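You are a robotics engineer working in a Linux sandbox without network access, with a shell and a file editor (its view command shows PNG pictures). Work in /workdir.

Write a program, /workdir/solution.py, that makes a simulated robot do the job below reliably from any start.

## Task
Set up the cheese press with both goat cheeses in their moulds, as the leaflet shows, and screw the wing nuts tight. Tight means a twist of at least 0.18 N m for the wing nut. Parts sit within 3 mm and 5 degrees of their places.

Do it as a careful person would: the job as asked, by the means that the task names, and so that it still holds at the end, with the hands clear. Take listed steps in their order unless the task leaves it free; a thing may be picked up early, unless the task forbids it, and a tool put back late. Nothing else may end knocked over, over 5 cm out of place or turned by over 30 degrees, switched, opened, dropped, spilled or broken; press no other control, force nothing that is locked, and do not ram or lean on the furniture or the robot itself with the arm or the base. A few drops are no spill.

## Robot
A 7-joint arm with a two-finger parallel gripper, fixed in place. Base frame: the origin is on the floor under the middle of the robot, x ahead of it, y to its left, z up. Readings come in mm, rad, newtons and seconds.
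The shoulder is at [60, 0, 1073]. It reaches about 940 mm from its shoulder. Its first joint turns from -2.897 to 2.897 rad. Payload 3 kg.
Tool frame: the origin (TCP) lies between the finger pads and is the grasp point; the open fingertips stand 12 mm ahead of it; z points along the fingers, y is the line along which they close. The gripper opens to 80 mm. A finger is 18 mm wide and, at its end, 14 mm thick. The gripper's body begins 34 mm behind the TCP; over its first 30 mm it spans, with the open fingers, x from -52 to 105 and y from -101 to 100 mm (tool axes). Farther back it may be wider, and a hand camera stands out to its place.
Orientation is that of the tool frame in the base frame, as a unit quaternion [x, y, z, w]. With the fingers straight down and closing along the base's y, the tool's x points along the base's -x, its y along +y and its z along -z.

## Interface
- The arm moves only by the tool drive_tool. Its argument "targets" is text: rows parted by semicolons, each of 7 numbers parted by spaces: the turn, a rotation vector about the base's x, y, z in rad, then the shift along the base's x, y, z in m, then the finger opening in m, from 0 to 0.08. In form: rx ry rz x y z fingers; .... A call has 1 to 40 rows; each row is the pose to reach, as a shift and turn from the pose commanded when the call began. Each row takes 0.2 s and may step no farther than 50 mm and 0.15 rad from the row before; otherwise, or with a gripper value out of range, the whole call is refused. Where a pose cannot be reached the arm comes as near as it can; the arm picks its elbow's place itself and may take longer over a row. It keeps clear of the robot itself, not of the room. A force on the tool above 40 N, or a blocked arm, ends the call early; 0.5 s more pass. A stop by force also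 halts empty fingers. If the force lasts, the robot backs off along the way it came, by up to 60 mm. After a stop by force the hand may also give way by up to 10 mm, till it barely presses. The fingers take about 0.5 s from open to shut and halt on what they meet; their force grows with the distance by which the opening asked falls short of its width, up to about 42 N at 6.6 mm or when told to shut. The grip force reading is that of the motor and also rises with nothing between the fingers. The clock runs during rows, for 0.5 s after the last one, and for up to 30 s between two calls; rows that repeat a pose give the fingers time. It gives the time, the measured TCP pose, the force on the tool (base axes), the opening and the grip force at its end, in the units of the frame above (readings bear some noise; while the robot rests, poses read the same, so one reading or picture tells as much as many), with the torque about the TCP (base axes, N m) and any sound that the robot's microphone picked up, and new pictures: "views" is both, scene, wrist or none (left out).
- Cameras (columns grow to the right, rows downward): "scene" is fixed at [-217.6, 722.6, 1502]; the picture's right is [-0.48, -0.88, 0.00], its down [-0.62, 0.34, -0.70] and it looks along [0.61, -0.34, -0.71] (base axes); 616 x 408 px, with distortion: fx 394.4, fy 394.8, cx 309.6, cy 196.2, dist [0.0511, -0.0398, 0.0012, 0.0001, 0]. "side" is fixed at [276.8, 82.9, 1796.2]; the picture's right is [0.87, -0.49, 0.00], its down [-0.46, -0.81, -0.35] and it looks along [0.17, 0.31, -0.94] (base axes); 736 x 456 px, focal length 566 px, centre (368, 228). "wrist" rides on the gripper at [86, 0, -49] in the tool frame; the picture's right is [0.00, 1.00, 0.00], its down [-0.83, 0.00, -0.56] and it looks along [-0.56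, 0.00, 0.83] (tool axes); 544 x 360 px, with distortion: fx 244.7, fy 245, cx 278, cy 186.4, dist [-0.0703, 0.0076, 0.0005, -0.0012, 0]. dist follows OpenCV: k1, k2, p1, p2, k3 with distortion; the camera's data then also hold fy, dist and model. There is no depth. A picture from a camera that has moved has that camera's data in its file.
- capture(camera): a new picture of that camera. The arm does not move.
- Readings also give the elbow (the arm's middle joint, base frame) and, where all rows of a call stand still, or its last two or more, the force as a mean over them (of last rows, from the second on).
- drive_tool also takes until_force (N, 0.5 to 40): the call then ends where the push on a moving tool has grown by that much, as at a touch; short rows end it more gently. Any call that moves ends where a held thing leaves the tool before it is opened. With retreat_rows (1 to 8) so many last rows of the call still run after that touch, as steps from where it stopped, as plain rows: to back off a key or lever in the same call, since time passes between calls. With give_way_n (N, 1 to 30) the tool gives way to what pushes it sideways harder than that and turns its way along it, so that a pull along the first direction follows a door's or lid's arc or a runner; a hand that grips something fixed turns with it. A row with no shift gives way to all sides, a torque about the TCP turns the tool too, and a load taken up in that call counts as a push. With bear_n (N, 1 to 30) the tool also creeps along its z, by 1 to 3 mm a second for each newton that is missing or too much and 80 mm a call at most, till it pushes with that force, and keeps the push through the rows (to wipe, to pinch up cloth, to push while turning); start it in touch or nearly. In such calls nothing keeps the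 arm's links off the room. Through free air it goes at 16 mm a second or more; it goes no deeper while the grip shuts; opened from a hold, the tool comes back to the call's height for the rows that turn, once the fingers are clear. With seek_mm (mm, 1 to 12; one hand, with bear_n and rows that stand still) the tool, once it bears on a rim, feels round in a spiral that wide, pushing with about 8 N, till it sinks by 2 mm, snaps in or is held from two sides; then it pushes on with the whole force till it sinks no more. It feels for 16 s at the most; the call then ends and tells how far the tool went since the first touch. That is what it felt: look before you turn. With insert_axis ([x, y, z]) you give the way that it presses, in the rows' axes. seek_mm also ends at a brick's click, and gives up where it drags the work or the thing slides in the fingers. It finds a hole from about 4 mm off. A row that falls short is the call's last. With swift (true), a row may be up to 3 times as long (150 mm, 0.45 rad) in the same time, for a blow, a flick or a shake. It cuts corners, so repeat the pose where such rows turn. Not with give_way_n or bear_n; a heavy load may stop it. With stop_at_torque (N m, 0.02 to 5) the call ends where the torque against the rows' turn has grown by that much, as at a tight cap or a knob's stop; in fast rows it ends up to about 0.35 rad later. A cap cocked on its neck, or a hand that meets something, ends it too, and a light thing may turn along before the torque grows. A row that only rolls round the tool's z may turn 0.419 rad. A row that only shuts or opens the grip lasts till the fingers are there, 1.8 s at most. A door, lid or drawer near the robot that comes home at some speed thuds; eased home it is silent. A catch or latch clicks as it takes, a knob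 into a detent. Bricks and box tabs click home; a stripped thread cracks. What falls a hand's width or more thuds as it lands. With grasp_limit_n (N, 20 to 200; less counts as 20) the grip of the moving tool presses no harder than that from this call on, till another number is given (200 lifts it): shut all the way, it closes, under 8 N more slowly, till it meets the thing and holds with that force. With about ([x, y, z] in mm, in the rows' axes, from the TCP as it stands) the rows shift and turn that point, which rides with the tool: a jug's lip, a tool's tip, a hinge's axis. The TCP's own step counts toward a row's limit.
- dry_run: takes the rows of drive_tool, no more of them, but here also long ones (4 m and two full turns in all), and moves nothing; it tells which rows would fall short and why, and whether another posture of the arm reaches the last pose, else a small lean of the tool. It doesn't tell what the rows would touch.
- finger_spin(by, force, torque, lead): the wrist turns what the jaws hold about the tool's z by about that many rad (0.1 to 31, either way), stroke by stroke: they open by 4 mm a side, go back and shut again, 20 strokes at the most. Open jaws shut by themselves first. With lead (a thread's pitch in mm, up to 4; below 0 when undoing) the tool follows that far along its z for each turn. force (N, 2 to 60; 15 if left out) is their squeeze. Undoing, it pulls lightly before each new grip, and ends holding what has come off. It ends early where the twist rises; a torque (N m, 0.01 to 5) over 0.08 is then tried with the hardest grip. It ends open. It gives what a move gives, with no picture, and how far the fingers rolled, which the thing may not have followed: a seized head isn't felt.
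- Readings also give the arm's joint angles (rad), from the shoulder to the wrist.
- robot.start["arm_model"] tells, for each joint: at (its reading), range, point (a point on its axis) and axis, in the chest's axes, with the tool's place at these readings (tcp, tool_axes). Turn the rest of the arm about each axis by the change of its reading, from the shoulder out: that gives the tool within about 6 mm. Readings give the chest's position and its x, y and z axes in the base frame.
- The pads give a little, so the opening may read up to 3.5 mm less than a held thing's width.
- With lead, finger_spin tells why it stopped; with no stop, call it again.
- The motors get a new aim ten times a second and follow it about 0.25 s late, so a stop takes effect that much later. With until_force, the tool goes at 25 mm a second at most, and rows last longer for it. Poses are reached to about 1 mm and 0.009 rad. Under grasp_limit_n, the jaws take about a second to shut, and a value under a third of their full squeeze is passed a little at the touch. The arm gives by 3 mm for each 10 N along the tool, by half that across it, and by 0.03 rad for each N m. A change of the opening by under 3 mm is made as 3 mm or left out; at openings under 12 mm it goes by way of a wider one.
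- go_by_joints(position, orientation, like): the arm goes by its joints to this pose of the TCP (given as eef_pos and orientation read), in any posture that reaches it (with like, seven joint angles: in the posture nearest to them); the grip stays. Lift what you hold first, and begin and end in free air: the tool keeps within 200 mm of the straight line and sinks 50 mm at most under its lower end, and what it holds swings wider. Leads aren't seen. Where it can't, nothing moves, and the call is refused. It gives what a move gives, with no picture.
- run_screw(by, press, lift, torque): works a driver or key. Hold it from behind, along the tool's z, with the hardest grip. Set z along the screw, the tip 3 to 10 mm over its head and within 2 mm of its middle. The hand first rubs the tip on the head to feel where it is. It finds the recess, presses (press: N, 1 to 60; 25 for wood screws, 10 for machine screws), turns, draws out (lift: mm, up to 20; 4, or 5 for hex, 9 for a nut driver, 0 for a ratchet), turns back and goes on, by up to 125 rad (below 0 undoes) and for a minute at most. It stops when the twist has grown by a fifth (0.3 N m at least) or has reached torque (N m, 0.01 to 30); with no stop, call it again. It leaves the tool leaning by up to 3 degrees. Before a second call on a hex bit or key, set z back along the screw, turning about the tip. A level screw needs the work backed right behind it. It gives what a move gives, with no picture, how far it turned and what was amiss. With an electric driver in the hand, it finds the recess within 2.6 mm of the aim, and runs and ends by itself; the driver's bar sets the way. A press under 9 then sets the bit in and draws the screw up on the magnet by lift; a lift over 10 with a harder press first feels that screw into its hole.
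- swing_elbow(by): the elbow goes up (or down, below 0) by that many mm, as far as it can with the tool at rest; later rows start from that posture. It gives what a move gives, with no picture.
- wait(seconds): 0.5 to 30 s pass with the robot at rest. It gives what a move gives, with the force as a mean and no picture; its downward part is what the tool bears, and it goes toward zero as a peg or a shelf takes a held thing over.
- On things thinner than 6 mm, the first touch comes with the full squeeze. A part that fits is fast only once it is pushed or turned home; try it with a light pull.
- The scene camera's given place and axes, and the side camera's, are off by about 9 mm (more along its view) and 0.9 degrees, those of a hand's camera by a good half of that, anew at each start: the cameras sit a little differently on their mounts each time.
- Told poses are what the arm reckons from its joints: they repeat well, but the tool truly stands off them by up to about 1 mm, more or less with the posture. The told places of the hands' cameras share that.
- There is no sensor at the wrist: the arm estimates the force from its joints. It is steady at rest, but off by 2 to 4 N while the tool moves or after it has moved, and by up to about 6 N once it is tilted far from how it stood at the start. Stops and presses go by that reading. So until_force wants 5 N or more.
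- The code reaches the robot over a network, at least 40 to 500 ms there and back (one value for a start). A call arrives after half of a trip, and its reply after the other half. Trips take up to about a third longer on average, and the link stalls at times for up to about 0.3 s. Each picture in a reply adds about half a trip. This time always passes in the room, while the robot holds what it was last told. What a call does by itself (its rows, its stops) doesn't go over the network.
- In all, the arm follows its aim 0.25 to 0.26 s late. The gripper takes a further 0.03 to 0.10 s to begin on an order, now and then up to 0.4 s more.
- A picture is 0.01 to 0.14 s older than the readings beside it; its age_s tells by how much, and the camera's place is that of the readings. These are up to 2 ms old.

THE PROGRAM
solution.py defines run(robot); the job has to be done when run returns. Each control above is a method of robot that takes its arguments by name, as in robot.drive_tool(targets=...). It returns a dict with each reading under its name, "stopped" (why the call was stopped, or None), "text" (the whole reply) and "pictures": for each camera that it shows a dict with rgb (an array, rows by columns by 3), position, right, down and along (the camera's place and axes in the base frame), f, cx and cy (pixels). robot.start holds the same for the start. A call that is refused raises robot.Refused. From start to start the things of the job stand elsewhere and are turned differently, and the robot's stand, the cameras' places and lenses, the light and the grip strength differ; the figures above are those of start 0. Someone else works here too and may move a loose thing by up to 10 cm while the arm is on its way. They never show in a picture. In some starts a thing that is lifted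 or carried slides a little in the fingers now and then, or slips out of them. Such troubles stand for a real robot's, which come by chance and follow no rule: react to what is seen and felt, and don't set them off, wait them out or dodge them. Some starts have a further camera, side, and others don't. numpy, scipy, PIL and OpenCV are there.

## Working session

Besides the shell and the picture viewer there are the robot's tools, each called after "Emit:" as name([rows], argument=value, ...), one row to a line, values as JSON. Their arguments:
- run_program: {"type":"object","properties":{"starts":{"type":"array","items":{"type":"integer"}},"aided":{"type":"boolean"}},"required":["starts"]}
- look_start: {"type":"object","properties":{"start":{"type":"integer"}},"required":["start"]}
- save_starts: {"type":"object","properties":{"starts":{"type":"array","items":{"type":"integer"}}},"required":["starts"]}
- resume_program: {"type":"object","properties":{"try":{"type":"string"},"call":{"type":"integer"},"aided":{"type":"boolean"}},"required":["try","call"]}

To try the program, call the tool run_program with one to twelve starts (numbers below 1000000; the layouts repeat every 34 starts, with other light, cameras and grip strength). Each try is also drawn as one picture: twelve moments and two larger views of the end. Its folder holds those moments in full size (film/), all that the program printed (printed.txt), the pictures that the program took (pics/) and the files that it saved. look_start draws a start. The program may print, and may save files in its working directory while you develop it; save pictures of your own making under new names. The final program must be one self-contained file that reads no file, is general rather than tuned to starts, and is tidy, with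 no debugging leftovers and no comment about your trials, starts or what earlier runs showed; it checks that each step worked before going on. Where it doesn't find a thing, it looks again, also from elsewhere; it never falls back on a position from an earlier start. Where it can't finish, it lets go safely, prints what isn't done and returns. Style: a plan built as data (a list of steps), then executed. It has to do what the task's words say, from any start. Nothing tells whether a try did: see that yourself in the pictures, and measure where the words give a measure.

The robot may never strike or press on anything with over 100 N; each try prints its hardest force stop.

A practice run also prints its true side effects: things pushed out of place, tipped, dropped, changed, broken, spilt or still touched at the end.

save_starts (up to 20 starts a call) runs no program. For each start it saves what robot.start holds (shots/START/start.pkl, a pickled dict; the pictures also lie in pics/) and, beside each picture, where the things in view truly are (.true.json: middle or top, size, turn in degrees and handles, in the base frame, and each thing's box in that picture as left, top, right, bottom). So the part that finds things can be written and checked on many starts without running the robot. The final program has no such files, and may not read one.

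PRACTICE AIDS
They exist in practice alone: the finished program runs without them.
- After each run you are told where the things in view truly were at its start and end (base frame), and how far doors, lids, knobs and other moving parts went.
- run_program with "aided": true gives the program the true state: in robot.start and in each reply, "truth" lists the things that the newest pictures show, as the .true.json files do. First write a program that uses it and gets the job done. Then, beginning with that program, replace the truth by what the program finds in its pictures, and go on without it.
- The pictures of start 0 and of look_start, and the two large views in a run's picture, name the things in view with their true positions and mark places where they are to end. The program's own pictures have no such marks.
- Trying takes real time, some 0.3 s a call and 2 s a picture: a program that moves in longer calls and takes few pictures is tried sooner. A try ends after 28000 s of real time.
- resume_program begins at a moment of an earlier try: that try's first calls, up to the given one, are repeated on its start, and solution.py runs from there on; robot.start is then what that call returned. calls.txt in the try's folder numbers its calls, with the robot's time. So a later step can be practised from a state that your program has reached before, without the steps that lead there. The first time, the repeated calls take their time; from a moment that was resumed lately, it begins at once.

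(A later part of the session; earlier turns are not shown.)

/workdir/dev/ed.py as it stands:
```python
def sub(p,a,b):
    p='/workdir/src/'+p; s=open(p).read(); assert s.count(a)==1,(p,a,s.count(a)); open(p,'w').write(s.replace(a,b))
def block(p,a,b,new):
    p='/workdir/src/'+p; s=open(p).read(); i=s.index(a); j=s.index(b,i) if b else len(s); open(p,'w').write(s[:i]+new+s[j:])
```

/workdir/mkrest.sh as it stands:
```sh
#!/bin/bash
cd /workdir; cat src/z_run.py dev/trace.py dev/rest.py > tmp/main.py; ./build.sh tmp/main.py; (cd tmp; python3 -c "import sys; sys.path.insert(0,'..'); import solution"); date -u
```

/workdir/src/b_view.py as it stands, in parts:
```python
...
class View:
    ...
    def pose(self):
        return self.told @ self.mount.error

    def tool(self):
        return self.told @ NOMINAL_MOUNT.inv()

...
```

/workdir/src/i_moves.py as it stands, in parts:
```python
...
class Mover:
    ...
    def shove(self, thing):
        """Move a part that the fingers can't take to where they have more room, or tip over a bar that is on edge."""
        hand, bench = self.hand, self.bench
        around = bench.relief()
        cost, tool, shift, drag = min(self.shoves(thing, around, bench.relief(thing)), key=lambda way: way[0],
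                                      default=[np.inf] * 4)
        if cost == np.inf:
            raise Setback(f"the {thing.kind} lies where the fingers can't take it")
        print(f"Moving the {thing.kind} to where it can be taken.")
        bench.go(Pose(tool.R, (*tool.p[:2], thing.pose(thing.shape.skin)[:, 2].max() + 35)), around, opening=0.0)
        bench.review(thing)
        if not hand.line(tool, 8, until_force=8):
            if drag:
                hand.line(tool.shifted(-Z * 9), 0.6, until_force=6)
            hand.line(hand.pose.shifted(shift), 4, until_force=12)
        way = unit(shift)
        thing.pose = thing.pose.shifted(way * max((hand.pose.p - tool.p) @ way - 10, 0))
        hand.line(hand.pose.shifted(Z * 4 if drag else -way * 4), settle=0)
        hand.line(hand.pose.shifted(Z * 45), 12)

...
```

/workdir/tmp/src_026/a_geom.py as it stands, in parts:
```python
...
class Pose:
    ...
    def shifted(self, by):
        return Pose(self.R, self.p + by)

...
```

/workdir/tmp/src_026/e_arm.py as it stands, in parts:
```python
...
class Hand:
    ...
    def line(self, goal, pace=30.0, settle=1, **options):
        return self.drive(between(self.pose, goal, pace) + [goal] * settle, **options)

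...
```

```bash
cd /workdir && ls runs/027* runs/028* | head -40; sed -n 1,200p dev/trace.py; head -c 5000 runs/027*/log.txt
```

```text
runs/027_start23:
calls.txt
film
film.png
log.txt
pics
printed.txt
solution.py
state_172.pkl
state_254.pkl

runs/028_start33:
calls.txt
film
film.png
log.txt
pics
printed.txt
solution.py
state_131.pkl
state_217.pkl


# ---- dev only: record every call, log, checkpoints
import pickle as _pk, time as _tm, sys as _sys, os as _os
_LOG=open('log.txt','w'); _T0=_tm.time()
def log(*a):
    print('%4.0f'%(_tm.time()-_T0),*a,file=_LOG,flush=True)
def f1(v): return '['+' '.join('%.1f'%x for x in np.ravel(v))+']'
def fp(a,b):
    s=a.step_to(b); return 'd'+f1(s[3:])+' r'+f1(np.degrees(s[:3]))
class Rec:
    def __init__(s,robot,n=0):
        s.robot,s.start,s.Refused,s.n,s.truth=robot,robot.start,robot.Refused,n,[]; s.tape=open('tape.pkl' if not hasattr(robot,'pic') else _os.devnull,'wb'); _pk.dump(('start',{},robot.start),s.tape)
    def __getattr__(s,name):
        def call(**k):
            s.n+=1
            r=getattr(s.robot,name)(**k); _pk.dump((name,k,r),s.tape)
            if r.get('truth'): s.truth=r['truth']
            o={a:b for a,b in k.items() if a!='targets'}
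            rows=k['targets'].count(';')+1 if 'targets' in k else ''
            if 'eef_pos' in r: log(f'#{s.n}',name[:5],rows,o or '','t%.0f'%r['time_s'],f1(r['eef_pos']),'F'+f1(r['wrist_force']),'M%.2f'%r['moment'][2],'w%.1f g%.1f'%(r['grip_width'],r['gripper_force']),'q3 %.2f q7 %.2f'%(r['joint angles'][2],r['joint angles'][6]),r['stopped'] or '',*[f'{a}={r[a]}' for a in r if 'sound' in a])
            return r
        return call
_NAMES={'cheese press base':'base','whey pan':'pan','cheese mould':'mould','fresh goat cheese':'cheese','wooden follower':'follower','pressure bar':'bar','wing nut':'nut'}
def versus(rec,t):
    c=[x for x in rec.truth if _NAMES.get(x['name'])==t.kind]
    if not c: return ''
    x=min(c,key=lambda x:np.linalg.norm(x['centre']-t.centre()))
    return 'err'+f1(t.centre()-x['centre'])+' tilt %.1f/%d'%(t.pose.tilt(),x['tilt'])
def save_state(rec,job,name,**extra):
    bench=job.bench; h=bench.hand
    _pk.dump(dict(n=rec.n,start={k:v for k,v in rec.start.items() if k!='pictures'},things=[(t.kind,t.pose.R,t.pose.p,t.quality,False) for t in bench.things],parts={k:bench.things.index(t) for k,t in job.parts.items() if t in bench.things},mount=(h.mount.error.R,h.mount.error.p),bias=(h.bias.R,h.bias.p),opening=h.opening,green=bench.palette.green,tints=bench.palette.tints,table_z=bench.table_z,**extra),open(f'state_{name}.pkl','wb'))

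def load_state(robot,path):
    S=_pk.load(open(path,'rb')); rec=Rec(robot,S['n']); rec.start=S['start']; job=Job(rec); hand=job.hand; hand.mount.error=Pose(*S['mount']); hand.bias=Pose(*S['bias']); hand.opening=S['opening']; hand.read(robot.start)
    bench=job.bench; bench.palette.green,bench.palette.tints,bench.table_z=S['green'],S['tints'],S['table_z']
    for k,R,p,q,fx in S['things']:
        t=Thing(k,Pose(R,p)); t.quality=q; bench.things.append(t)
    bench.base=bench.of_kind('base')[0]
    job.parts={k:bench.things[i] for k,i in S.get('parts',{}).items()}
    if 'parts' not in S:
        for t,x in zip(bench.things,S['things']):
            if x[4]: job.parts[t.kind,0 if t.kind in('pan','bar') else int(np.sign(bench.base.pose.inv()(t.pose.p)[0]))]=t
    return rec,job,S
def _wrap(cls,name,before=None,after=None):
    f=getattr(cls,name)
    def g(self,*a,**k):
        x=before(self,*a,**k) if before else None
        r=f(self,*a,**k)
        if after: after(self,x,r,*a,**k)
        return r
    setattr(cls,name,g)
def _att(t): return 'tilt %.0f roll %.0f'%(t.pose.tilt(),np.degrees(np.arcsin(t.pose.R[2,0])))
_wrap(Bench,'inspect',lambda s,t:t.pose,lambda s,p0,r,t:log('INSPECT',t.kind,r,'q%.2f'%t.quality,f1(t.centre()),fp(p0,t.pose),_att(t),versus(s.hand.robot,t)))
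_wrap(Bench,'refit',lambda s,t,*a:t.pose,lambda s,p0,r,t,*a:log('REFIT',t.kind,r and 'q%.2f'%r,fp(p0,t.pose),versus(s.hand.robot,t)))
_wrap(Bench,'refind',None,lambda s,x,r,t:log('REFOUND',t.kind,'q%.2f'%t.quality,f1(t.centre()),_att(t)))
_wrap(Bench,'survey',None,lambda s,x,r:log('SURVEY','mount',fp(Pose(),s.hand.mount.error),'base',f1(s.base.pose.p),' '.join('%s:%.2f'%(t.kind[:4],t.quality) for t in s.things)))
_wrap(Mover,'choose',None,lambda s,x,r,t,goals:log('NOCHOICE',t.kind) if r[0] is None else log('CHOOSE',t.kind,'final' if r[0].guides else 'rest','w%.0f o%.0f c%.1f %s lean %.0f'%(r[1].width,r[1].opening,r[1].cost,'makeshift'*bool(r[1].makeshift),angle((t.pose@r[1].pose).R[:,2],-Z))))
_wrap(Mover,'examine',lambda s:s.in_hand,lambda s,h0,r:log('EXAM','q%.2f'%s.held.quality,fp(h0,s.in_hand)))
_wrap(Mover,'let_go',lambda s,seat:log('LETGO gap %.1f'%((s.hand.pose@s.in_hand).p[2]-seat.p[2]),'lean %.0f'%angle(s.hand.pose.R[:,2],-Z)))
_wrap(Job,'gap',None,lambda s,x,r,side:log('GAP',side,'%.2f'%r))
_wrap(Setback,'__init__',lambda s,*a:log('SETBACK',*a))
_wrap(Job,'seated',None,lambda s,x,r,t,side:log('SEATED',t.kind,side,r,'q%.2f'%t.quality,f1(s.seat(t.kind,side).inv()(t.centre())-t.shape.centre),'tilt %.1f'%t.pose.tilt()) if np.linalg.norm(s.seat(t.kind,side).p-t.pose.p)<25 else None)
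_wrap(Screwer,'tighten',lambda s:s.hand.robot.n,lambda s,n,r:log('TIGHT %.2f'%r,'calls',s.hand.robot.n-n))

_wrap(Bench,'go',None,lambda s,x,r,goal,*a,**k:log('SHORT',fp(s.hand.pose,goal)) if np.linalg.norm(s.hand.pose.p-goal.p)>2.5 or np.linalg.norm(s.hand.pose.step_to(goal)[:3])>0.025 else None)
 562 STEP set a wing nut on the right rod call 172
 564 #173 drive 4 {'views': 'wrist'} t514 [508.5 -23.8 845.4] F[0.0 0.8 -0.9] M-0.27 w79.9 g0.1 q3 0.18 q7 -1.60 
 568 #174 drive 13 {'views': 'wrist'} t518 [558.4 -19.3 852.7] F[-2.2 2.1 -0.2] M-0.21 w79.9 g0.1 q3 0.11 q7 -2.42 
 569 INSPECT nut True q0.80 [546.1 -9.4 751.7] d[-0.1 0.0 -0.0] r[0.1 -0.2 0.2] tilt 74 roll -28 err[0.1 -1.4 -0.3] tilt 74.0/75
 570 NOCHOICE nut
 579 #175 drive 35 {'views': 'wrist'} t528 [556.0 -15.8 801.8] F[-1.2 -2.5 -3.2] M-0.23 w0.0 g23.1 q3 -0.14 q7 0.29 
 579 REFIT nut q0.72 d[0.0 0.0 -0.0] r[0.0 -0.0 0.0] err[0.1 -1.4 -0.3] tilt 74.0/75
 580 #176 drive 4 {'until_force': 8} t530 [555.6 -15.8 780.6] F[-0.6 -0.2 -0.8] M-0.12 w0.0 g23.4 q3 -0.13 q7 0.27 
 586 #177 drive 17 {'until_force': 6} t534 [556.3 -16.1 774.1] F[-1.2 -1.1 -0.4] M-0.18 w0.0 g22.4 q3 -0.13 q7 0.27 stopped in row 16: the force on the tool changed by as much as was asked; the commanded pose now lies on the row's line, as far along as the tool got
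 590 #178 drive 12 {'until_force': 12} t538 [590.1 -35.1 774.1] F[-0.1 -2.7 -3.8] M-0.25 w0.0 g22.7 q3 -0.13 q7 0.29 
 591 #179 drive 1  t539 [590.1 -35.1 777.8] F[0.2 -2.1 -5.1] M-0.28 w0.0 g22.5 q3 -0.13 q7 0.30 
 593 #180 drive 5  t541 [590.2 -35.8 823.4] F[-3.1 -2.7 -3.8] M-0.58 w0.0 g22.6 q3 -0.13 q7 0.32 
 597 #181 drive 11 {'views': 'wrist'} t544 [600.2 -24.8 817.1] F[0.6 0.6 -1.9] M-0.01 w79.9 g0.0 q3 -0.14 q7 -0.06 
 602 #182 drive 15 {'views': 'wrist'} t548 [596.6 -29.1 817.4] F[-0.1 2.1 -3.2] M-0.08 w79.9 g0.0 q3 -0.38 q7 1.22 
 604 #183 swing  {'by': 200} t550 [596.6 -29.3 817.4] F[0.2 2.5 -2.7] M-0.13 w79.9 g0.1 q3 -0.17 q7 1.31 
 610 INSPECT nut False q0.80 [571.6 -24.1 751.7] d[0.0 0.0 0.0] r[0.0 0.0 0.0] tilt 74 roll -28 err[28.6 -14.1 -0.3] tilt 74.0/76
 618 #185 drive 11 {'views': 'wrist'} t559 [603.0 31.7 926.9] F[0.3 0.1 -2.8] M0.03 w79.9 g0.1 q3 -0.11 q7 1.10 
 622 #186 drive 12 {'views': 'wrist'} t562 [505.3 -20.3 926.4] F[1.0 1.4 -3.3] M-0.19 w79.9 g0.1 q3 -0.10 q7 0.01 
 627 #187 drive 12 {'views': 'wrist'} t566 [598.3 -82.0 926.8] F[-0.1 -1.5 -3.1] M-0.15 w79.9 g0.1 q3 -0.08 q7 -1.15 
 634 REFOUND nut q0.00 [543.2 -11.7 751.5] tilt 78 roll 27
 643 #188 drive 14 {'views': 'wrist'} t578 [579.7 -28.1 845.7] F[0.8 0.0 -2.4] M0.07 w79.9 g0.1 q3 0.04 q7 -1.75 
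 646 #189 drive 10 {'views': 'wrist'} t581 [505.7 -26.0 845.1] F[0.4 1.5 -1.7] M-0.21 w79.9 g0.0 q3 0.14 q7 -1.51 
 647 INSPECT nut True q0.82 [543.5 -11.5 751.5] d[0.3 0.3 -0.4] r[95.2 -147.0 -40.6] tilt 76 roll -26 err[0.5 -1.5 -0.5] tilt 76.0/76
 649 NOCHOICE nut
 657 #190 drive 28 {'views': 'wrist'} t591 [554.5 -14.6 800.3] F[-0.2 -1.3 -0.4] M-0.14 w0.0 g26.4 q3 0.07 q7 0.27 
 657 REFIT nut q0.76 d[0.0 -0.0 -0.0] r[-0.0 -0.0 -0.0] err[0.5 -1.5 -0.5] tilt 76.0/76
 659 #191 drive 4 {'until_force': 8} t593 [554.6 -14.6 780.9] F[-0.5 -2.7 -0.9] M-0.13 w0.0 g25.4 q3 0.07 q7 0.25 
 664 #192 drive 17 {'until_force': 6} t597 [555.0 -15.7 774.6] F[-0.2 -3.5 0.1] M-0.13 w0.0 g25.6 q3 0.07 q7 0.25 stopped in row 16: the force on the tool changed by as much as was asked; the commanded pose now lies on the row's line, as far along as the tool got
 668 #193 drive 16 {'until_force': 12} t601 [612.5 -31.0 774.3] F[-1.6 -2.4 -2.0] M-0.30 w0.0 g25.2 q3 0.06 q7 0.28 
 669 #194 drive 1  t602 [612.5 -31.2 778.4] F[-0.9 -2.6 -2.8] M-0.39 w0.0 g25.5 q3 0.06 q7 0.28 
 670 #195 drive 5  t604 [612.3 -30.9 823.3] F[1.0 -2.3 -3.1] M-0.32 w0.0 g25.2 q3 0.07 q7 0.29 
 673 #196 drive 10 {'views': 'wrist'} t607 [620.2 -25.4 816.8] F[0.3 -1.1 -2.1] M-0.16 w79.9 g0.1 q3 0.06 q7 0.03 
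 677 #197 drive 18 {'views': 'wrist'} t612 [615.6 -20.7 818.4] F[0.1 -0.2 -2.0] M-0.11 w79.9 g0.0 q3 0.36 q7 -1.59 
 678 #198 swing  {'by': 200} t613 [615.7 -20.8 818.5] F[0.1 1.2 -2.4] M-0.01 w79.9 g0.2 q3 0.17 q7 -1.67 
 683 INSPECT nut False q0.82 [591.9 -24.4 751.5] d[0.0 0.0 0.0] r[0.0 0.0 0.0] tilt 76 roll -26 err[49.9 -10.4 0.5] tilt 76.0/79
 689 #200 drive 11 {'views': 'wrist'} t621 [637.7 -91.0 919.4] F[0.1 0.9 -2.9] M-0.04 w79.9 g0.1 q3 0.10 q7 -1.45 
 692 #201 drive 13 {'views': 'wrist'} t625 [529.1 -43.7 925.8] F[1.9 1.2 -2.0] M-0.09 w79.9 g0.1 q3 0.04 q7 -0.39 
 696 #202 drive 16 {'views': 'wrist'} t629 [623.2 32.1 926.8] F[-0.5 0.3 -1.4] M-0.18 w79.9 g0.1 q3 -0.01 q7 1.12 
 697 REFOUND nut q0.00 [540.6 -16.1 754.0] tilt 87 roll -15
 704 #203 drive 28 {'views': 'wrist'} t638 [503.4 -30.6 847.9] F[-1.6 1.3 -0.4] M-0.19 w79.9 g0.0 q3 0.23 q7 -1.77 
 707 #204 drive 13 {'views': 'wrist'} t642 [552.4 -26.1 855.2] F[0.9 1.3 -1.1] M-0.12 w79.9 g0.1 q3 -0.03 q7 -2.47 
 708 INSPECT nut True q0.77 [542.3 -14.4 751.0] d[2.3 2.4 -4.7] r[12.3 -3.1 3.2] tilt 79 roll -25 err[0.3 -0.4 0.0] tilt 78.5/79
 710 NOCHOICE nut
 719 #205 drive 39 {'views': 'wrist'} t653 [543.6 -18.1 798.4] F[-2.1 -2.6 -3.1] M-0.24 w0.0 g24.8 q3 -0.24 q7 0.39 
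 719 REFIT nut None d[0.0 0.0 0.0] r[0.0 0.0 0.0] err[0.3 -0.4 0.0] tilt 78.5/79
 721 #206 drive 4 {'until_force': 8} t656 [543.1 -17.4 777.3] F[-1.5 -3.4 -2.6] 
```

```bash
cd /workdir && python3 - <<'E'
import sys; sys.path.insert(0,'dev')
from ed import *
sub('src/i_moves.py','''                hand.line(tool.shifted(-Z * 9), 0.6, until_force=6)
''','''                hand.line(tool.shifted(-Z * 9), 0.6, until_force=6)
                hand.line(hand.pose.shifted(-Z * 2.5), 0.5)
''')
E
./mkrest.sh; ls runs | tail -5; head -3 runs/027_start23/calls.txt
```

```text
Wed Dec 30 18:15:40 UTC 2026
026_start31
026_start32
026_start33
027_start23
028_start33
1 1.2 s drive_tool
2 3.8 s drive_tool
3 6.9 s drive_toolTraceback (most recent call last):
  File "<stdin>", line 3, in <module>
  File "/workdir/dev/ed.py", line 2, in sub
    p='/workdir/src/'+p; s=open(p).read(); assert s.count(a)==1,(p,a,s.count(a)); open(p,'w').write(s.replace(a,b))
                           ~~~~^^^
FileNotFoundError: [Errno 2] No such file or directory: '/workdir/src/src/i_moves.py'
```

```bash
cd /workdir && python3 - <<'E'
import sys; sys.path.insert(0,'dev')
from ed import *
sub('i_moves.py','''                hand.line(tool.shifted(-Z * 9), 0.6, until_force=6)
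''','''                hand.line(tool.shifted(-Z * 9), 0.6, until_force=6)
                hand.line(hand.pose.shifted(-Z * 2.5), 0.5)
''')
E
./mkrest.sh
```

```text
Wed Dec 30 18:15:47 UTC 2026
```

Emit:
resume_program(try="026_start23", call=172, aided=true)

```text
start 23: the program ran to its end; ended at 709 s after 60 calls; force stops 0; side effects: none; picture: runs/029_start23/film.png
truly, at the start (base frame, mm): cheese press base middle [533.0, 119.0, 802.0], turned -94.0 degrees; whey pan middle [486.0, 508.0, 757.0], turned 71.0 degrees; cheese mould middle [509.0, 336.0, 775.0], turned 43.0 degrees; fresh goat cheese middle [663.0, -174.0, 765.0], turned -2.0 degrees; wooden follower middle [670.0, -243.0, 765.0], turned -80.0 degrees; cheese mould middle [617.0, 339.0, 775.0], turned 165.0 degrees; fresh goat cheese middle [506.0, -180.0, 765.0], turned -90.0 degrees; wooden follower middle [599.0, -206.0, 768.0], turned 171.0 degrees; pressure bar middle [686.0, 405.0, 763.0], turned -90.0 degrees; wing nut middle [698.0, -28.0, 749.0], turned -34.0 degrees; wing nut middle [574.0, -44.0, 757.0], turned 1.0 degrees; mould board middle [591.0, 405.0, 748.0], turned -90.0 degrees
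truly, at the end (base frame, mm): cheese press base middle [533.0, 119.0, 802.0], turned -93.0 degrees; whey pan middle [534.0, 119.0, 764.0], turned 87.0 degrees; cheese mould middle [536.0, 161.0, 786.0], turned -157.0 degrees; wooden follower middle [532.0, 75.0, 817.0], turned 117.0 degrees; cheese mould middle [532.0, 76.0, 786.0], turned -162.0 degrees; wooden follower middle [537.0, 160.0, 817.0], turned -166.0 degrees; pressure bar middle [533.0, 120.0, 844.0], turned -93.0 degrees; wing nut middle [539.0, 221.0, 871.0], turned -3.0 degrees; wing nut middle [527.0, 17.0, 870.0], turned -170.0 degrees; curd board middle [581.0, -135.0, 744.0], turned -90.0 degrees; cheese press leaflet middle [858.0, 164.0, 873.0], turned -91.0 degrees; mould board middle [591.0, 405.0, 748.0], turned -90.0 degrees
Moving the nut to where it can be taken.
Looking for the nut again.
Trying to set a wing nut on the right rod: the nut did not come up with the hand.
Looking for the nut again.
The nut stuck 2 mm above its place.
```

```bash
cd /workdir && cut -c1-210 runs/029_start23/log.txt | head -90
```

```text
   1 STEP set a wing nut on the right rod call 172
   2 #173 drive 4 {'views': 'wrist'} t514 [508.5 -23.9 845.3] F[0.1 0.3 -0.4] M-0.20 w79.9 g0.1 q3 0.18 q7 -1.60 
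   5 #174 drive 13 {'views': 'wrist'} t518 [558.8 -19.0 852.9] F[-1.1 1.8 -1.4] M-0.17 w79.9 g0.1 q3 0.13 q7 -2.41 
   7 INSPECT nut True q0.81 [546.1 -9.3 751.6] d[-0.1 0.1 -0.2] r[0.0 0.1 0.1] tilt 74 roll -27 err[0.1 -1.3 -0.4] tilt 73.9/75
   8 NOCHOICE nut
  17 #175 drive 35 {'views': 'wrist'} t530 [555.2 -16.0 801.1] F[0.2 -2.9 -1.9] M-0.15 w0.0 g23.1 q3 -0.15 q7 0.28 
  17 REFIT nut q0.68 d[-0.0 0.0 -0.0] r[0.0 0.0 0.0] err[0.1 -1.3 -0.4] tilt 73.9/75
  18 #176 drive 4 {'until_force': 8} t532 [555.6 -15.7 780.4] F[-0.5 -2.0 -2.1] M-0.19 w0.0 g23.4 q3 -0.14 q7 0.27 
  22 #177 drive 16 {'until_force': 6} t536 [556.4 -16.3 774.0] F[-0.8 -2.8 -2.1] M-0.22 w0.0 g22.5 q3 -0.14 q7 0.27 stopped in row 15: the force on the tool changed by as much as was asked; the commanded pose n
  26 #178 drive 6  t538 [556.9 -16.0 774.1] F[-1.8 -4.8 4.5] M-0.32 w0.0 g22.6 q3 -0.14 q7 0.26 
  29 #179 drive 12 {'until_force': 12} t541 [590.7 -35.4 771.8] F[-3.6 -2.2 -3.0] M-0.46 w0.0 g22.2 q3 -0.14 q7 0.29 
  30 #180 drive 1  t542 [590.7 -35.3 775.5] F[-2.0 -1.9 -2.9] M-0.46 w0.0 g22.6 q3 -0.14 q7 0.29 
  31 #181 drive 5  t544 [590.7 -35.6 820.3] F[-0.2 -2.4 -2.8] M-0.34 w0.0 g22.9 q3 -0.14 q7 0.31 
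  34 #182 drive 11 {'views': 'wrist'} t547 [600.2 -25.3 817.6] F[0.7 -0.3 -2.4] M-0.07 w79.9 g0.1 q3 -0.16 q7 -0.07 
  37 #183 drive 14 {'views': 'wrist'} t551 [597.1 -29.9 817.7] F[0.6 0.8 -3.2] M-0.04 w79.9 g0.0 q3 -0.39 q7 1.22 
  38 #184 swing  {'by': 200} t553 [597.1 -29.6 817.7] F[0.2 1.9 -2.2] M0.02 w79.9 g0.0 q3 -0.19 q7 1.30 
  45 INSPECT nut False q0.81 [572.2 -24.4 751.6] d[0.0 0.0 0.0] r[0.0 0.0 0.0] tilt 74 roll -27 err[14.2 -2.4 -0.4] tilt 73.9/0
  52 #186 drive 11 {'views': 'wrist'} t563 [603.6 31.8 927.1] F[0.7 1.5 -2.7] M-0.04 w79.9 g0.0 q3 -0.13 q7 1.10 
  55 #187 drive 12 {'views': 'wrist'} t567 [506.6 -21.4 925.8] F[1.2 1.9 -0.5] M-0.10 w79.9 g0.1 q3 -0.12 q7 0.01 
  59 #188 drive 12 {'views': 'wrist'} t571 [598.5 -82.7 927.2] F[-0.1 1.1 -2.2] M-0.10 w79.9 g0.1 q3 -0.10 q7 -1.15 
  60 REFOUND nut q0.00 [558.0 -23.4 751.2] tilt 0 roll -0
  64 #189 drive 17 {'views': 'wrist'} t577 [586.1 -23.6 815.6] F[-0.4 0.5 -3.9] M0.07 w79.9 g0.0 q3 -0.15 q7 -0.06 
  69 #190 drive 22 {'views': 'wrist'} t583 [580.1 -20.0 819.2] F[0.1 -0.4 -4.0] M-0.02 w79.9 g0.1 q3 0.24 q7 -1.99 
  70 INSPECT nut True q0.82 [558.1 -23.1 751.0] d[-0.1 0.5 -0.2] r[1.1 1.0 -0.1] tilt 1 roll -0 err[0.1 -1.1 -1.0] tilt 1.2/0
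  72 CHOOSE nut final w46 o66 c5.0  lean 45
  79 #191 drive 27 {'views': 'wrist'} t592 [560.9 -25.5 792.6] F[-0.1 -3.3 -1.7] M-0.22 w65.9 g0.0 q3 -0.14 q7 0.30 
  79 REFIT nut q0.72 d[-0.1 -0.1 0.0] r[-0.3 -0.1 -0.1] err[0.0 -1.1 -0.9] tilt 1.0/0
  80 #192 drive 4 {'until_force': 8} t595 [560.3 -24.7 770.2] F[-0.6 -2.9 -1.1] M-0.32 w65.9 g0.0 q3 -0.14 q7 0.30 
  82 #193 drive 2 {'grasp_limit_n': 200} t597 [560.4 -25.0 771.4] F[-2.1 -2.1 1.4] M-0.31 w43.7 g33.6 q3 -0.14 q7 0.30 
  84 #194 drive 5  t598 [560.7 -25.2 783.5] F[-0.4 -1.3 -3.2] M-0.34 w0.0 g25.7 q3 -0.14 q7 0.31 stopped in row 3: the held thing left the tool; the commanded pose is now the measured one
  84 SETBACK the nut did not come up with the hand
  85 #195 drive 2  t600 [560.7 -24.9 783.3] F[-0.4 -1.1 -3.0] M-0.31 w30.0 g0.1 q3 -0.14 q7 0.31 
  86 #196 drive 6  t602 [560.6 -25.5 843.6] F[-2.3 -1.8 -3.8] M-0.40 w30.0 g0.0 q3 -0.15 q7 0.35 
  86 STEP set a wing nut on the right rod call 196
  89 #197 drive 13 {'views': 'wrist'} t605 [573.0 19.0 933.3] F[1.4 -0.3 -1.6] M-0.05 w79.7 g0.2 q3 -0.16 q7 0.72 
  92 #198 drive 16 {'views': 'wrist'} t610 [505.7 -63.1 926.5] F[0.3 0.8 -1.9] M-0.05 w79.7 g0.1 q3 -0.18 q7 -0.78 
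  95 #199 drive 13 {'views': 'wrist'} t614 [625.0 -91.3 911.8] F[-0.2 0.6 -1.4] M0.17 w79.7 g0.1 q3 -0.10 q7 -1.85 
  97 REFOUND nut q0.00 [572.1 -14.6 751.4] tilt 1 roll 0
 100 #200 drive 11 {'views': 'wrist'} t618 [594.7 -10.4 818.6] F[0.8 0.8 -2.5] M0.02 w79.7 g0.0 q3 -0.02 q7 -2.11 
 105 #201 drive 24 {'views': 'wrist'} t625 [600.3 -15.3 816.9] F[1.5 1.0 -2.3] M0.01 w79.7 g0.0 q3 -0.31 q7 -0.14 
 107 INSPECT nut True q0.78 [571.8 -14.6 751.3] d[-0.5 -0.4 -0.1] r[-1.9 1.0 0.5] tilt 1 roll 0 err[-0.2 -0.6 -0.7] tilt 1.2/0
 109 #202 drive 2 {'views': 'wrist'} t628 [600.3 -15.0 815.9] F[1.3 1.0 -2.2] M0.01 w79.7 g0.0 q3 -0.31 q7 -0.14 
 114 #203 drive 24 {'views': 'wrist'} t634 [594.7 -11.4 818.7] F[0.9 -0.3 -1.0] M-0.05 w79.7 g0.1 q3 -0.02 q7 -2.09 
 115 INSPECT nut True q0.78 [572.1 -14.6 751.2] d[0.3 0.0 -0.1] r[1.2 3.7 179.9] tilt 1 roll -0 err[0.1 -0.6 -0.8] tilt 1.3/0
 117 CHOOSE nut rest w4 o24 c2.2 makeshift lean 25
 121 #204 drive 10 {'views': 'wrist'} t640 [588.7 -20.8 792.8] F[-0.9 -0.3 -2.3] M-0.15 w23.7 g0.0 q3 0.15 q7 -2.88 
 121 REFIT nut q0.80 d[0.1 0.4 0.1] r[0.7 -0.3 0.7] err[0.1 -0.4 -0.8] tilt 0.5/0
 123 #205 drive 5 {'until_force': 8} t643 [589.2 -20.3 765.7] F[1.5 -0.1 -1.6] M0.06 w23.7 g0.0 q3 0.13 q7 -2.92 
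 124 #206 drive 2 {'grasp_limit_n': 200} t644 [589.2 -20.3 765.7] F[1.5 0.1 -1.5] M0.07 w3.6 g32.9 q3 0.13 q7 -2.92 
 126 #207 drive 5  t646 [589.5 -20.4 785.3] F[-1.0 0.4 -4.7] M-0.23 w3.6 g32.8 q3 0.14 q7 -2.92 
 133 #208 drive 18 {'views': 'wrist'} t651 [613.8 -143.5 782.0] F[0.4 -0.2 -1.1] M0.03 w3.6 g32.4 q3 0.04 q7 -2.55 
 133 EXAM q0.78 d[0.6 -0.7 0.7] r[0.6 -1.5 -0.5]
 134 #209 drive 1  t653 [614.1 -143.3 782.5] F[-0.6 0.9 -2.3] M-0.10 w3.6 g32.5 q3 0.03 q7 -2.52 
 138 #210 drive 11 {'until_force': 8.0} t656 [613.4 -143.3 774.0] F[-0.6 -0.6 -2.0] M-0.13 w3.6 g33.4 q3 0.03 q7 -2.52 stopped in row 11: the force on the tool changed by as much as was asked; the commanded pos
 138 LETGO gap -1.9 lean 24
 138 #211 drive 2  t657 [613.4 -143.3 774.0] F[-0.4 -0.5 -2.3] M-0.14 w14.6 g0.1 q3 0.03 q7 -2.52 
 140 #212 drive 5 {'views': 'wrist'} t659 [613.4 -142.7 818.7] F[-0.6 -0.9 -2.1] M-0.22 w14.6 g0.0 q3 0.03 q7 -2.49 
 142 #213 drive 8 {'views': 'wrist'} t662 [608.2 -122.3 831.3] F[1.4 -0.6 -1.7] M-0.09 w79.9 g0.1 q3 -0.12 q7 -2.15 
 146 #214 drive 17 {'views': 'wrist'} t667 [613.1 -125.1 830.5] F[-0.7 1.0 -1.9] M-0.05 w79.9 g0.1 q3 -0.44 q7 -0.60 
 147 #215 swing  {'by': 200} t668 [614.0 -125.3 831.0] F[-0.8 1.2 -3.7] M-0.14 w79.9 g0.0 q3 -0.26 q7 -0.49 
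 149 INSPECT nut True q0.85 [608.6 -126.4 759.1] d[-0.3 0.5 -0.8] r[0.6 -0.3 0.5] tilt 1 roll 0 err[0.6 -0.4 -0.9] tilt 0.7/0
 151 CHOOSE nut final w19 o39 c1.7  lean 5
 155 #217 drive 18 {'views': 'wrist'} t676 [608.0 -125.5 797.1] F[0.0 2.5 -2.2] M-0.06 w38.9 g0.1 q3 0.01 q7 -1.92 
 155 REFIT nut q0.83 d[-0.4 0.0 0.2] r[0.0 1.4 0.3] err[0.5 -0.4 -0.7] tilt 1.2/0
 157 #218 drive 6 {'until_force': 8} t679 [609.3 -126.1 764.4] F[1.7 2.6 -0.8] M0.00 w38.9 g0.1 q3 0.00 q7 -1.91 
 160 #219 drive 16 {'until_force': 6} t682 [608.5 -125.7 761.5] F[1.3 2.4 -0.6] M0.02 w38.9 g0.1 q3 0.00 q7 -1.91 stopped in row 14: the force on the tool changed by as much as was asked; the commanded pose now
 161 #220 drive 2  t683 [608.8 -126.0 761.8] F[0.6 3.1 0.5] M-0.01 w38.9 g0.1 q3 0.00 q7 -1.91 
 163 #221 drive 2 {'grasp_limit_n': 200} t685 [608.7 -126.3 761.7] F[1.0 2.8 -0.5] M-0.04 w18.2 g33.1 q3 0.00 q7 -1.91 
 165 #222 drive 5  t687 [608.4 -126.1 781.8] F[-0.4 2.0 -2.7] M-0.21 w18.2 g32.9 q3 0.01 q7 -1.92 
 172 #223 drive 23 {'views': 'wrist'} t692 [527.7 16.9 885.9] F[0.9 1.1 -2.6] M0.00 w18.2 g32.6 q3 0.03 q7 -0.16 
 172 EXAM q0.85 d[0.2 0.1 -0.2] r[0.1 1.4 0.4]
 172 REFIT base q0.69 d[0.5 -0.3 0.0] r[0.0 0.0 -0.1] err[1.1 -1.1 0.0] tilt 0.0/0
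 174 #224 drive 1  t694 [527.5 16.9 886.0] F[-0.5 0.6 -2.5] M-0.05 w18.2 g32.9 q3 0.03 q7 -0.17 
 177 #225 drive 6 {'until_force': 8.0} t696 [527.2 16.1 875.8] F[0.3 0.9 -1.8] M0.05 w18.2 g33.0 q3 0.03 q7 -0.18 stopped in row 6: the force on the tool changed by as much as was asked; the commanded pose now 
 180 #226 drive 6 {'until_force': 12.0} t698 [527.4 16.2 875.5] F[-4.2 2.7 2.8] M0.05 w18.1 g33.0 q3 0.03 q7 -0.18 
 183 #227 drive 3 {'views': 'wrist'} t700 [527.8 16.9 883.6] F[0.2 0.2 -5.2] M-0.07 w18.1 g33.6 q3 0.03 q7 -0.17 
 183 EXAM q0.85 d[-0.1 -0.1 -0.1] r[-0.9 0.3 0.1]
 183 REFIT base q0.68 d[0.3 -0.1 0.0] r[0.0 0.0 0.1] err[1.4 -1.3 0.1] tilt 0.0/0
 185 #228 drive 1  t701 [527.0 16.0 883.6] F[0.8 0.3 -4.4] M-0.05 w18.1 g33.1 q3 0.03 q7 -0.16 
 187 #229 drive 6 {'until_force': 8.0} t703 [527.7 16.2 876.2] F[0.2 1.1 -1.3] M-0.11 w18.1 g33.2 q3 0.03 q7 -0.15 stopped in row 6: the force on the tool changed by as much as was asked; the commanded pose now
 191 #230 drive 7 {'until_force': 12.0} t706 [527.2 16.5 872.1] F[-0.9 1.7 -2.0] M-0.08 w18.1 g33.6 q3 0.03 q7 -0.16 
 191 LETGO gap -1.0 lean 3
 193 #231 drive 2  t707 [527.5 16.5 873.1] F[-0.5 1.2 -2.1] M-0.15 w29.1 g0.2 q3 0.03 q7 -0.16 
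 195 #232 drive 5 {'views': 'wrist'} t709 [527.4 16.5 918.1] F[1.0 1.7 -1.4] M-0.21 w29.1 g0.0 q3 0.03 q7 -0.17 
 195 REFIT nut q0.80 d[-1.4 0.3 -1.6] r[0.3 1.1 -2.3] err[0.1 -0.9 -0.6] tilt 1.2/0
 195 SEATED nut 1 True q0.85 [-0.1 -1.1 -1.6] tilt 1.2
 195 END [('base', [533.0, 119.0, 802.0], 0), (' pan', [534.0, 119.0, 764.0], 0), ('ould', [536.0, 161.0, 786.0], 0), ('ower', [532.0, 75.0, 817.0], 0), ('ould', [532.0, 76.0, 786.0], 0), ('ower', [537.0, 160.0
 195 RSS 203
```

Emit:
resume_program(try="026_start33", call=131, aided=true)

```text
start 33: the program ran to its end; ended at 467 s after 31 calls; force stops 0; side effects: none; picture: runs/030_start33/film.png
truly, at the start (base frame, mm): cheese press base middle [552.0, 373.0, 802.0], turned -53.0 degrees; whey pan middle [301.0, 522.0, 757.0], turned 108.0 degrees; cheese mould middle [320.0, 712.0, 775.0], turned -47.0 degrees; fresh goat cheese middle [669.0, 188.0, 765.0], turned -45.0 degrees; wooden follower middle [705.0, 248.0, 768.0], turned -47.0 degrees; cheese mould middle [390.0, 599.0, 775.0], turned -36.0 degrees; fresh goat cheese middle [733.0, 125.0, 765.0], turned -45.0 degrees; wooden follower middle [880.0, 181.0, 765.0], turned 7.0 degrees; pressure bar middle [424.0, 743.0, 758.0], turned 147.0 degrees; wing nut middle [749.0, 353.0, 749.0], turned 56.0 degrees; wing nut middle [773.0, 309.0, 757.0], turned 85.0 degrees; mould board middle [371.0, 613.0, 748.0], turned -46.0 degrees
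truly, at the end (base frame, mm): cheese press base middle [552.0, 373.0, 802.0], turned -53.0 degrees; whey pan middle [553.0, 373.0, 764.0], turned 127.0 degrees; cheese mould middle [579.0, 341.0, 786.0], turned -147.0 degrees; wooden follower middle [528.0, 407.0, 817.0], turned 129.0 degrees; cheese mould middle [528.0, 407.0, 786.0], turned -61.0 degrees; wooden follower middle [579.0, 341.0, 817.0], turned -99.0 degrees; pressure bar middle [552.0, 372.0, 844.0], turned -52.0 degrees; wing nut middle [749.0, 353.0, 749.0], turned 56.0 degrees; wing nut middle [772.0, 306.0, 757.0], turned 85.0 degrees; cheese press leaflet middle [753.0, 570.0, 873.0], turned -45.0 degrees; curd board middle [754.0, 210.0, 744.0], turned -45.0 degrees; mould board middle [371.0, 613.0, 748.0], turned -46.0 degrees
Looking for the bar again.
Moving the bar to where it can be taken.
```

```bash
cd /workdir && cat src/a_geom.py src/b_view.py
```

```text
from collections import Counter
from itertools import chain, product

import numpy as np
import cv2
from scipy import ndimage
from scipy.spatial import ConvexHull
from scipy.spatial.transform import Rotation

X, Y, Z = np.eye(3)


# ---------------------------------------------------------------- poses

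def unit(v):
    return v / np.maximum(np.linalg.norm(v, axis=-1, keepdims=True), 1e-9)


def turn(axis, degrees):
    return cv2.Rodrigues(unit(np.asarray(axis, float)) * np.radians(degrees))[0]


def angle(a, b):
    return np.degrees(np.arccos(np.clip(unit(a) @ unit(b), -1, 1)))


def heading(v):
    return np.degrees(np.arctan2(v[1], v[0]))


def shortest_turn(a, b):
    return turn(np.cross(a, b), angle(a, b))


class Pose:
    """A rigid placement: axes R (as columns) and origin p in mm."""

    def __init__(self, R=np.eye(3), p=(0, 0, 0)):
        self.R, self.p = np.array(R, float), np.array(p, float)

    def __matmul__(self, other):
        return Pose(self.R @ other.R, self(other.p))

    def __call__(self, points):
        return np.asarray(points, float) @ self.R.T + self.p

    def inv(self):
        return Pose(self.R.T, -self.R.T @ self.p)

    def shifted(self, by):
        return Pose(self.R, self.p + by)

    def nudged(self, step):
        """Turned about its origin by step[:3] and shifted by step[3:], in the outer axes."""
        return Pose(Rotation.from_rotvec(step[:3]).as_matrix() @ self.R, self.p + step[3:])

    def step_to(self, other):
        return np.r_[Rotation.from_matrix(other.R @ self.R.T).as_rotvec(), other.p - self.p]

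    def tilt(self):
        return angle(self.R[:, 2], Z)


# ---------------------------------------------------------------- solids

class Convex:
    """The convex hull of some points, as face planes and edges."""

    def __init__(self, points):
        self.corners = np.asarray(points, float)
        hull = ConvexHull(self.corners)
        self.planes = np.unique(hull.equations.round(5), axis=0)
        self.triangles, self.normals = self.corners[hull.simplices], hull.equations[:, :3]
        self.edges = [(*self.corners[np.delete(hull.simplices[i], k)], self.normals[i], self.normals[j])
                      for i, near in enumerate(hull.neighbors) for k, j in enumerate(near)
                      if i < j and self.normals[i] @ self.normals[j] < 0.9999]

    def span(self, points, eye, grow):
        """Where the rays from the points (0) to the eye (1) enter and leave the hull."""
        start = points @ self.planes[:, :3].T + (self.planes[:, 3] - grow)
        rate = self.planes[:, :3] @ eye + (self.planes[:, 3] - grow) - start
        at = -start / np.where(np.abs(rate) < 1e-9, 1e-9, rate)
        return np.where(rate < 0, at, 0).max(1).clip(0), np.where(rate >= 0, at, 1).min(1).clip(None, 1)

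    def distance(self, points):
        return (points @ self.planes[:, :3].T + self.planes[:, 3]).max(-1)


def lathe(profile, at=(0, 0), sides=36):
    a = np.arange(sides) * 2 * np.pi / sides
    even = 2 / (1 + np.cos(np.pi / sides))
    return Convex([(at[0] + r * even * c, at[1] + r * even * s, z)
                   for r, z in profile for c, s in zip(np.cos(a), np.sin(a))])


def cylinder(radius, z0, z1, at=(0, 0), sides=36):
    return lathe([(radius, z0), (radius, z1)], at, sides)


def box(xs, ys, zs):
    return Convex([(x, y, z) for x in xs for y in ys for z in zs])


def slab(length, width, z0, z1, corner=0.0):
    arc = np.radians([0, 30, 60, 90])
    return Convex([(sx * (length / 2 - corner + corner * np.cos(a)), sy * (width / 2 - corner + corner * np.sin(a)), z)
                   for sx in (-1, 1) for sy in (-1, 1) for a in arc for z in (z0, z1)])


class Shape:
    """A union of solids, each a convex body followed by the hollows cut from it."""

    def __init__(self, solids, spacing):
        self.solids = solids
        rows = []
        for owner, solid in enumerate(solids):
            for piece in solid:
                for a, b, n1, n2 in piece.edges:
                    count = max(1, round(np.linalg.norm(b - a) / spacing))
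                    rows += [np.r_[a + (b - a) * (i + 0.5) / count, (b - a) / count, n1, n2, piece is not solid[0], owner]
                             for i in range(count)]
        rows = np.array(rows)
        self.points, self.tangents, self.n1, self.n2 = np.split(rows[:, :12], 4, axis=1)
        self.inner, self.owner = rows[:, 12] > 0, rows[:, 13]
        self.sharp = (self.n1 * self.n2).sum(1) < 0.5
        self.corners = np.vstack([solid[0].corners for solid in solids])
        self.centre = (self.corners.min(0) + self.corners.max(0)) / 2
        self.radius = np.linalg.norm(self.corners - self.centre, axis=1).max()
        cloud = np.random.default_rng(0).uniform(self.corners.min(0), self.corners.max(0), (3000, 3))
        self.core = cloud[self.distance(cloud) < -1][:80]
        self.skin = self.points[~self.inner]

    def distance(self, points, hollow=False):
        """About how far the points lie outside the shape, taken as solid or with its hollows."""
        return np.min([np.max([body.distance(points)] + [-h.distance(points) for h in hollows if hollow], axis=0)
                       for body, *hollows in self.solids], axis=0)

    def hides(self, points, eye, slack=0.25):
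        hidden = np.zeros(len(points), bool)
        for body, *hollows in self.solids:
            enter, leave = body.span(points, eye, -slack)
            hit = leave > enter
            for hollow in hollows:
                h_enter, h_leave = hollow.span(points, eye, slack)
                hit &= (h_enter > enter) | (h_leave < leave)
            hidden |= hit
        return hidden

    def contour(self, eye):
        """The indices of the edge points that show from the eye, and which of them lie on an outline."""
        sight = eye - self.points
        front1, front2 = (sight * self.n1).sum(1) > 0, (sight * self.n2).sum(1) > 0
        outline = (front1 != front2) & ~self.inner
        index = np.flatnonzero(outline | (self.sharp & (front1 | self.inner)))
        index = index[~self.hides(self.points[index], eye)]
        return index, outline[index]


# ---------------------------------------------------------------- pictures

NOMINAL_MOUNT = Pose(np.c_[Y, unit(np.array([-0.8269, 0, -0.5623])), unit(np.array([-0.5623, 0, 0.8269]))],
                     (86.0, 0.0, -48.8))
TINT_AXES = np.array([[1, 0, -1], [0.56, -1, 0.44], [0, 1, 0]], np.float32)   # warmth, lack of green, lightness


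class Thing:
    """A shape at a pose; quality tells how well the pictures last bore it out, and is 0 once it has gone astray."""

    def __init__(self, kind, pose):
        self.kind, self.shape, self.pose = kind, KINDS[kind].shape, pose
        self.quality = 0.0

    def centre(self):
        return self.pose(self.shape.centre)

    def sure(self):
        return self.quality > 0.5

    def clashes(self, others):
        """Whether it would take up the room of one of the others. Boards are too thin to tell."""
        return any((other.shape.distance((other.pose.inv() @ self.pose)(self.shape.core)) < -2).mean() > 0.15
                   for other in others if ("board" in other.kind) == ("board" in self.kind))


class Mount:
    """How the hand camera truly sits, relative to where the robot tells it to be."""

    def __init__(self):
        self.error = Pose()


class View:
    """One picture with its camera."""

    def __init__(self, picture, mount, opening):
        axes = Rotation.from_matrix(np.c_[picture["right"], picture["down"], picture["along"]]).as_matrix()
        self.told, self.mount = Pose(axes, picture["position"]), mount
        self.fingers = [Thing("finger", self.tool() @ Pose(turn(Z, a)) @ Pose(p=Y * opening / 2)) for a in (0, 180)]
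        self.focal = np.array([picture["f"], picture.get("fy", picture["f"])])
        self.middle = np.array([picture["cx"], picture["cy"]])
        self.dist = np.array(picture.get("dist", np.zeros(5)), float)
        rgb = np.asarray(picture["rgb"], np.float32)
        self.size = np.array(rgb.shape[1::-1])
        mix = np.array([[0.3, 0.5, 0.2], [1.0, -1.0, 0.0], [0.4, 0.4, -0.8]], np.float32)
        self.shades = cv2.GaussianBlur(rgb @ mix.T, (0, 0), 0.6)
        self.shades /= cv2.GaussianBlur(self.shades[..., 0], (0, 0), 6)[..., None] * 0.7 + 35
        self.tint = np.log(cv2.GaussianBlur(rgb, (0, 0), 0.6) + 10) @ TINT_AXES.T
        self.slopes = [cv2.Scharr(self.shades, cv2.CV_32F, *d, scale=1 / 32) for d in ((1, 0), (0, 1))]

    def pose(self):
        return self.told @ self.mount.error

    def tool(self):
        return self.told @ NOMINAL_MOUNT.inv()

    def project(self, points):
        """Pixels of points in the base frame; those outside the lens's field go far off the picture."""
        q = self.pose().inv()(points)
        a, b = np.moveaxis(q[..., :2] / np.maximum(q[..., 2:], 1e-3), -1, 0)
        k1, k2, p1, p2, k3 = self.dist
        r = a * a + b * b
        near = np.minimum(r, 3.0)
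        gain = 1 + near * (k1 + near * (k2 + near * k3))
        uv = np.stack([a * gain + 2 * p1 * a * b + p2 * (r + 2 * a * a),
                       b * gain + 2 * p2 * a * b + p1 * (r + 2 * b * b)], -1) * self.focal + self.middle
        return np.where(r[..., None] < 3.0, uv, -1e4)

    def inside(self, uv, margin=3):
        return ((uv >= margin) & (uv <= self.size - 1 - margin)).all(-1)

    def unobstructed(self, points, others=()):
        """Which points lie in the picture, behind neither the fingers nor the other things."""
        return self.inside(self.project(points)) & unhidden(points, self.pose().p, self.fingers + list(others))

    def cover(self, things):
        """A picture that is 1 where the fingers or the things are."""
        mask = np.zeros(self.size[::-1], np.uint8)
        for thing in self.fingers + things:
            uv = self.project(thing.pose(thing.shape.points))
            for solid in range(len(thing.shape.solids)):
                spots = uv[(thing.shape.owner == solid) & (uv[:, 0] > -1e3)]
                if len(spots):
                    cv2.fillConvexPoly(mask, cv2.convexHull(spots.round().astype(np.int32)), 1)
        return cv2.dilate(mask, np.ones((3, 3), np.uint8))

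    def edge_strength(self, uv, normals):
        """How steeply the picture changes along the normals, less its change across them."""
        gx, gy = (sample(slope, uv) for slope in self.slopes)
        nx, ny = normals[..., :1], normals[..., 1:]
        across, along = ((gx * nx + gy * ny) ** 2).sum(-1), ((gx * ny - gy * nx) ** 2).sum(-1)
        return np.sqrt(np.maximum(across - along, 0))


def unhidden(points, eye, things):
    """Which points show from the eye past the things."""
    free = np.ones(len(points), bool)
    sight = unit(eye - points)
    for thing in things:
        offset = thing.centre() - points
        near = free & (np.linalg.norm(offset - sight * (offset * sight).sum(1, keepdims=True).clip(0), axis=1)
                       < thing.shape.radius + 2)
        if near.any():
            local = thing.pose.inv()
            free[near] = ~thing.shape.hides(local(points[near]), local(eye), -1.5 if thing.kind == "finger" else 0.3)
    return free


def sample(image, uv):
    uv = np.asarray(uv, np.float32)
    flat = np.zeros((-(-(uv.size // 2) // 1024) * 1024 or 1024, 2), np.float32)
    flat[:uv.size // 2] = uv.reshape(-1, 2)
    values = cv2.remap(image, flat.reshape(-1, 1024, 2), None, cv2.INTER_LINEAR, borderMode=cv2.BORDER_REPLICATE)
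    return values.reshape((-1,) + image.shape[2:])[:uv.size // 2].reshape(uv.shape[:-1] + image.shape[2:])


# ---------------------------------------------------------------- fitting shapes to edges

class Contour:
    """The edges of a thing that show in a view."""

    def __init__(self, thing, view, others):
        shape, pose, eye = thing.shape, thing.pose, view.pose().p
        index, outline = shape.contour(pose.inv()(eye))
        keep = view.unobstructed(pose(shape.points[index]), [o for o in others if o is not thing])
        self.thing, self.view, self.points = thing, view, pose(shape.points[index[keep]])
        self.uv = view.project(self.points)
        tangents = view.project(self.points + shape.tangents[index[keep]] @ pose.R.T) - self.uv
        self.weights = np.linalg.norm(tangents, axis=1).clip(0, 8) * np.where(outline[keep], 1.0, 0.5)
        self.normals = unit(tangents[:, ::-1] * (1, -1))
        self.scale = view.focal[0] / max(np.linalg.norm(thing.centre() - eye), 90)

    def pixels(self, mm):
        return np.clip(mm * self.scale, 1.5, 16)

    def match(self, reach):
        """For each point, the offset to the likeliest edge within reach (pixels), and that edge's clarity."""
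        pitch = 0.5 if reach < 5 else 1.0
        offsets = np.arange(-np.ceil(reach / pitch) - 1, np.ceil(reach / pitch) + 1.5) * pitch
        normals = self.normals[:, None]
        strength = self.view.edge_strength(self.uv[:, None] + offsets[:, None] * normals, normals)
        left, mid, right = strength[:, :-2], strength[:, 1:-1], strength[:, 2:]
        clarity = mid ** 2 / (mid ** 2 + 0.035 ** 2) * ((mid >= left) & (mid > right))
        best = (clarity * mid ** 0.3 * np.exp(-(offsets[1:-1] / reach) ** 2)).argmax(1)[:, None]
        left, mid, right, clarity = (np.take_along_axis(a, best, 1)[:, 0] for a in (left, mid, right, clarity))
        between = (right - left) / np.maximum(2 * (2 * mid - left - right), 1e-9)
        return offsets[1:-1][best[:, 0]] + between.clip(-0.5, 0.5) * pitch, clarity

    def rates(self):
        """Pixels along the normals per step of the thing's pose, and per step of the camera's mount."""
        camera = self.view.pose()
        q = camera.inv()(self.points)
        push = np.c_[self.normals, -(self.normals * q[:, :2]).sum(1) / q[:, 2]] * self.view.focal[0] / q[:, 2:]
        world = push @ camera.R.T
        return (np.c_[np.cross(self.points - self.thing.pose.p, world), world],
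                -np.c_[np.cross(q, push), push] @ np.kron(np.eye(2), self.view.mount.error.R.T))


def fit(things, views, others=(), reaches=(5, 3, 2, 1.4, 1, 1), hold=0.0, mount=None):
    """Move the things (and the mount, if given) till their edges lie on those in the views.

    reaches tells how far off, in mm, an edge is sought in each round; hold ties each pose to where it began."""
    size = 6 * len(things) + 6
    begun = [thing.pose for thing in things]
    levers = np.concatenate([[(0.6 * t.shape.radius) ** 2] * 3 + [1] * 3 for t in things] + [[1000] * 3 + [1] * 3])
    ties = levers * np.concatenate([hold + KINDS[t.kind].flat * np.array([1e3, 1e3, 0, 0, 0, 2e3]) for t in things]
                                   + [np.zeros(6)])
    for reach in reaches:
        rows, misses, weights, scales = [np.zeros((0, size))], [[]], [[]], [[]]
        for i, thing in enumerate(things):
            for contour in contours(thing, views, others):
                miss, clarity = contour.match(contour.pixels(reach))
                row = np.zeros((len(miss), size))
                row[:, 6 * i:6 * i + 6], by_mount = contour.rates()
                if mount:
                    row[:, -6:] = by_mount
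                rows.append(row)
                misses.append(miss)
                weights.append(clarity * contour.weights)
                scales.append(np.full(len(miss), 0.35 * contour.pixels(reach)))
        rows, misses, weights, scales = (np.concatenate(a) for a in (rows, misses, weights, scales))
        pull = ties * np.concatenate([t.pose.step_to(b) for t, b in zip(things, begun)] + [np.zeros(6)])
        step = np.zeros(size)
        for _ in range(4):
            w = weights / (1 + ((misses - rows @ step) / scales) ** 2)
            step = np.linalg.solve(rows.T @ (rows * w[:, None]) + np.diag(ties + levers), rows.T @ (w * misses) + pull)
        for i, thing in enumerate(things):
            thing.pose = thing.pose.nudged(step[6 * i:6 * i + 6])
        if mount:
            mount.error = mount.error.nudged(step[-6:])


def contours(thing, views, others):
    return [c for c in (Contour(thing, view, others) for view in views) if len(c.points)]


def support(thing, views, others=()):
    """The share of the thing's visible edges that the views show, and the length of these edges in mm."""
    found = total = length = 0.0
    for contour in contours(thing, views, others):
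        reach = contour.pixels(1.1)
        miss, clarity = contour.match(reach)
        found += (contour.weights * np.sqrt(clarity) * np.exp(-(miss / (0.87 * reach)) ** 2)).sum()
        total += contour.weights.sum()
        length += contour.weights.sum() / contour.scale
    return found / max(total, 1.0), length
```

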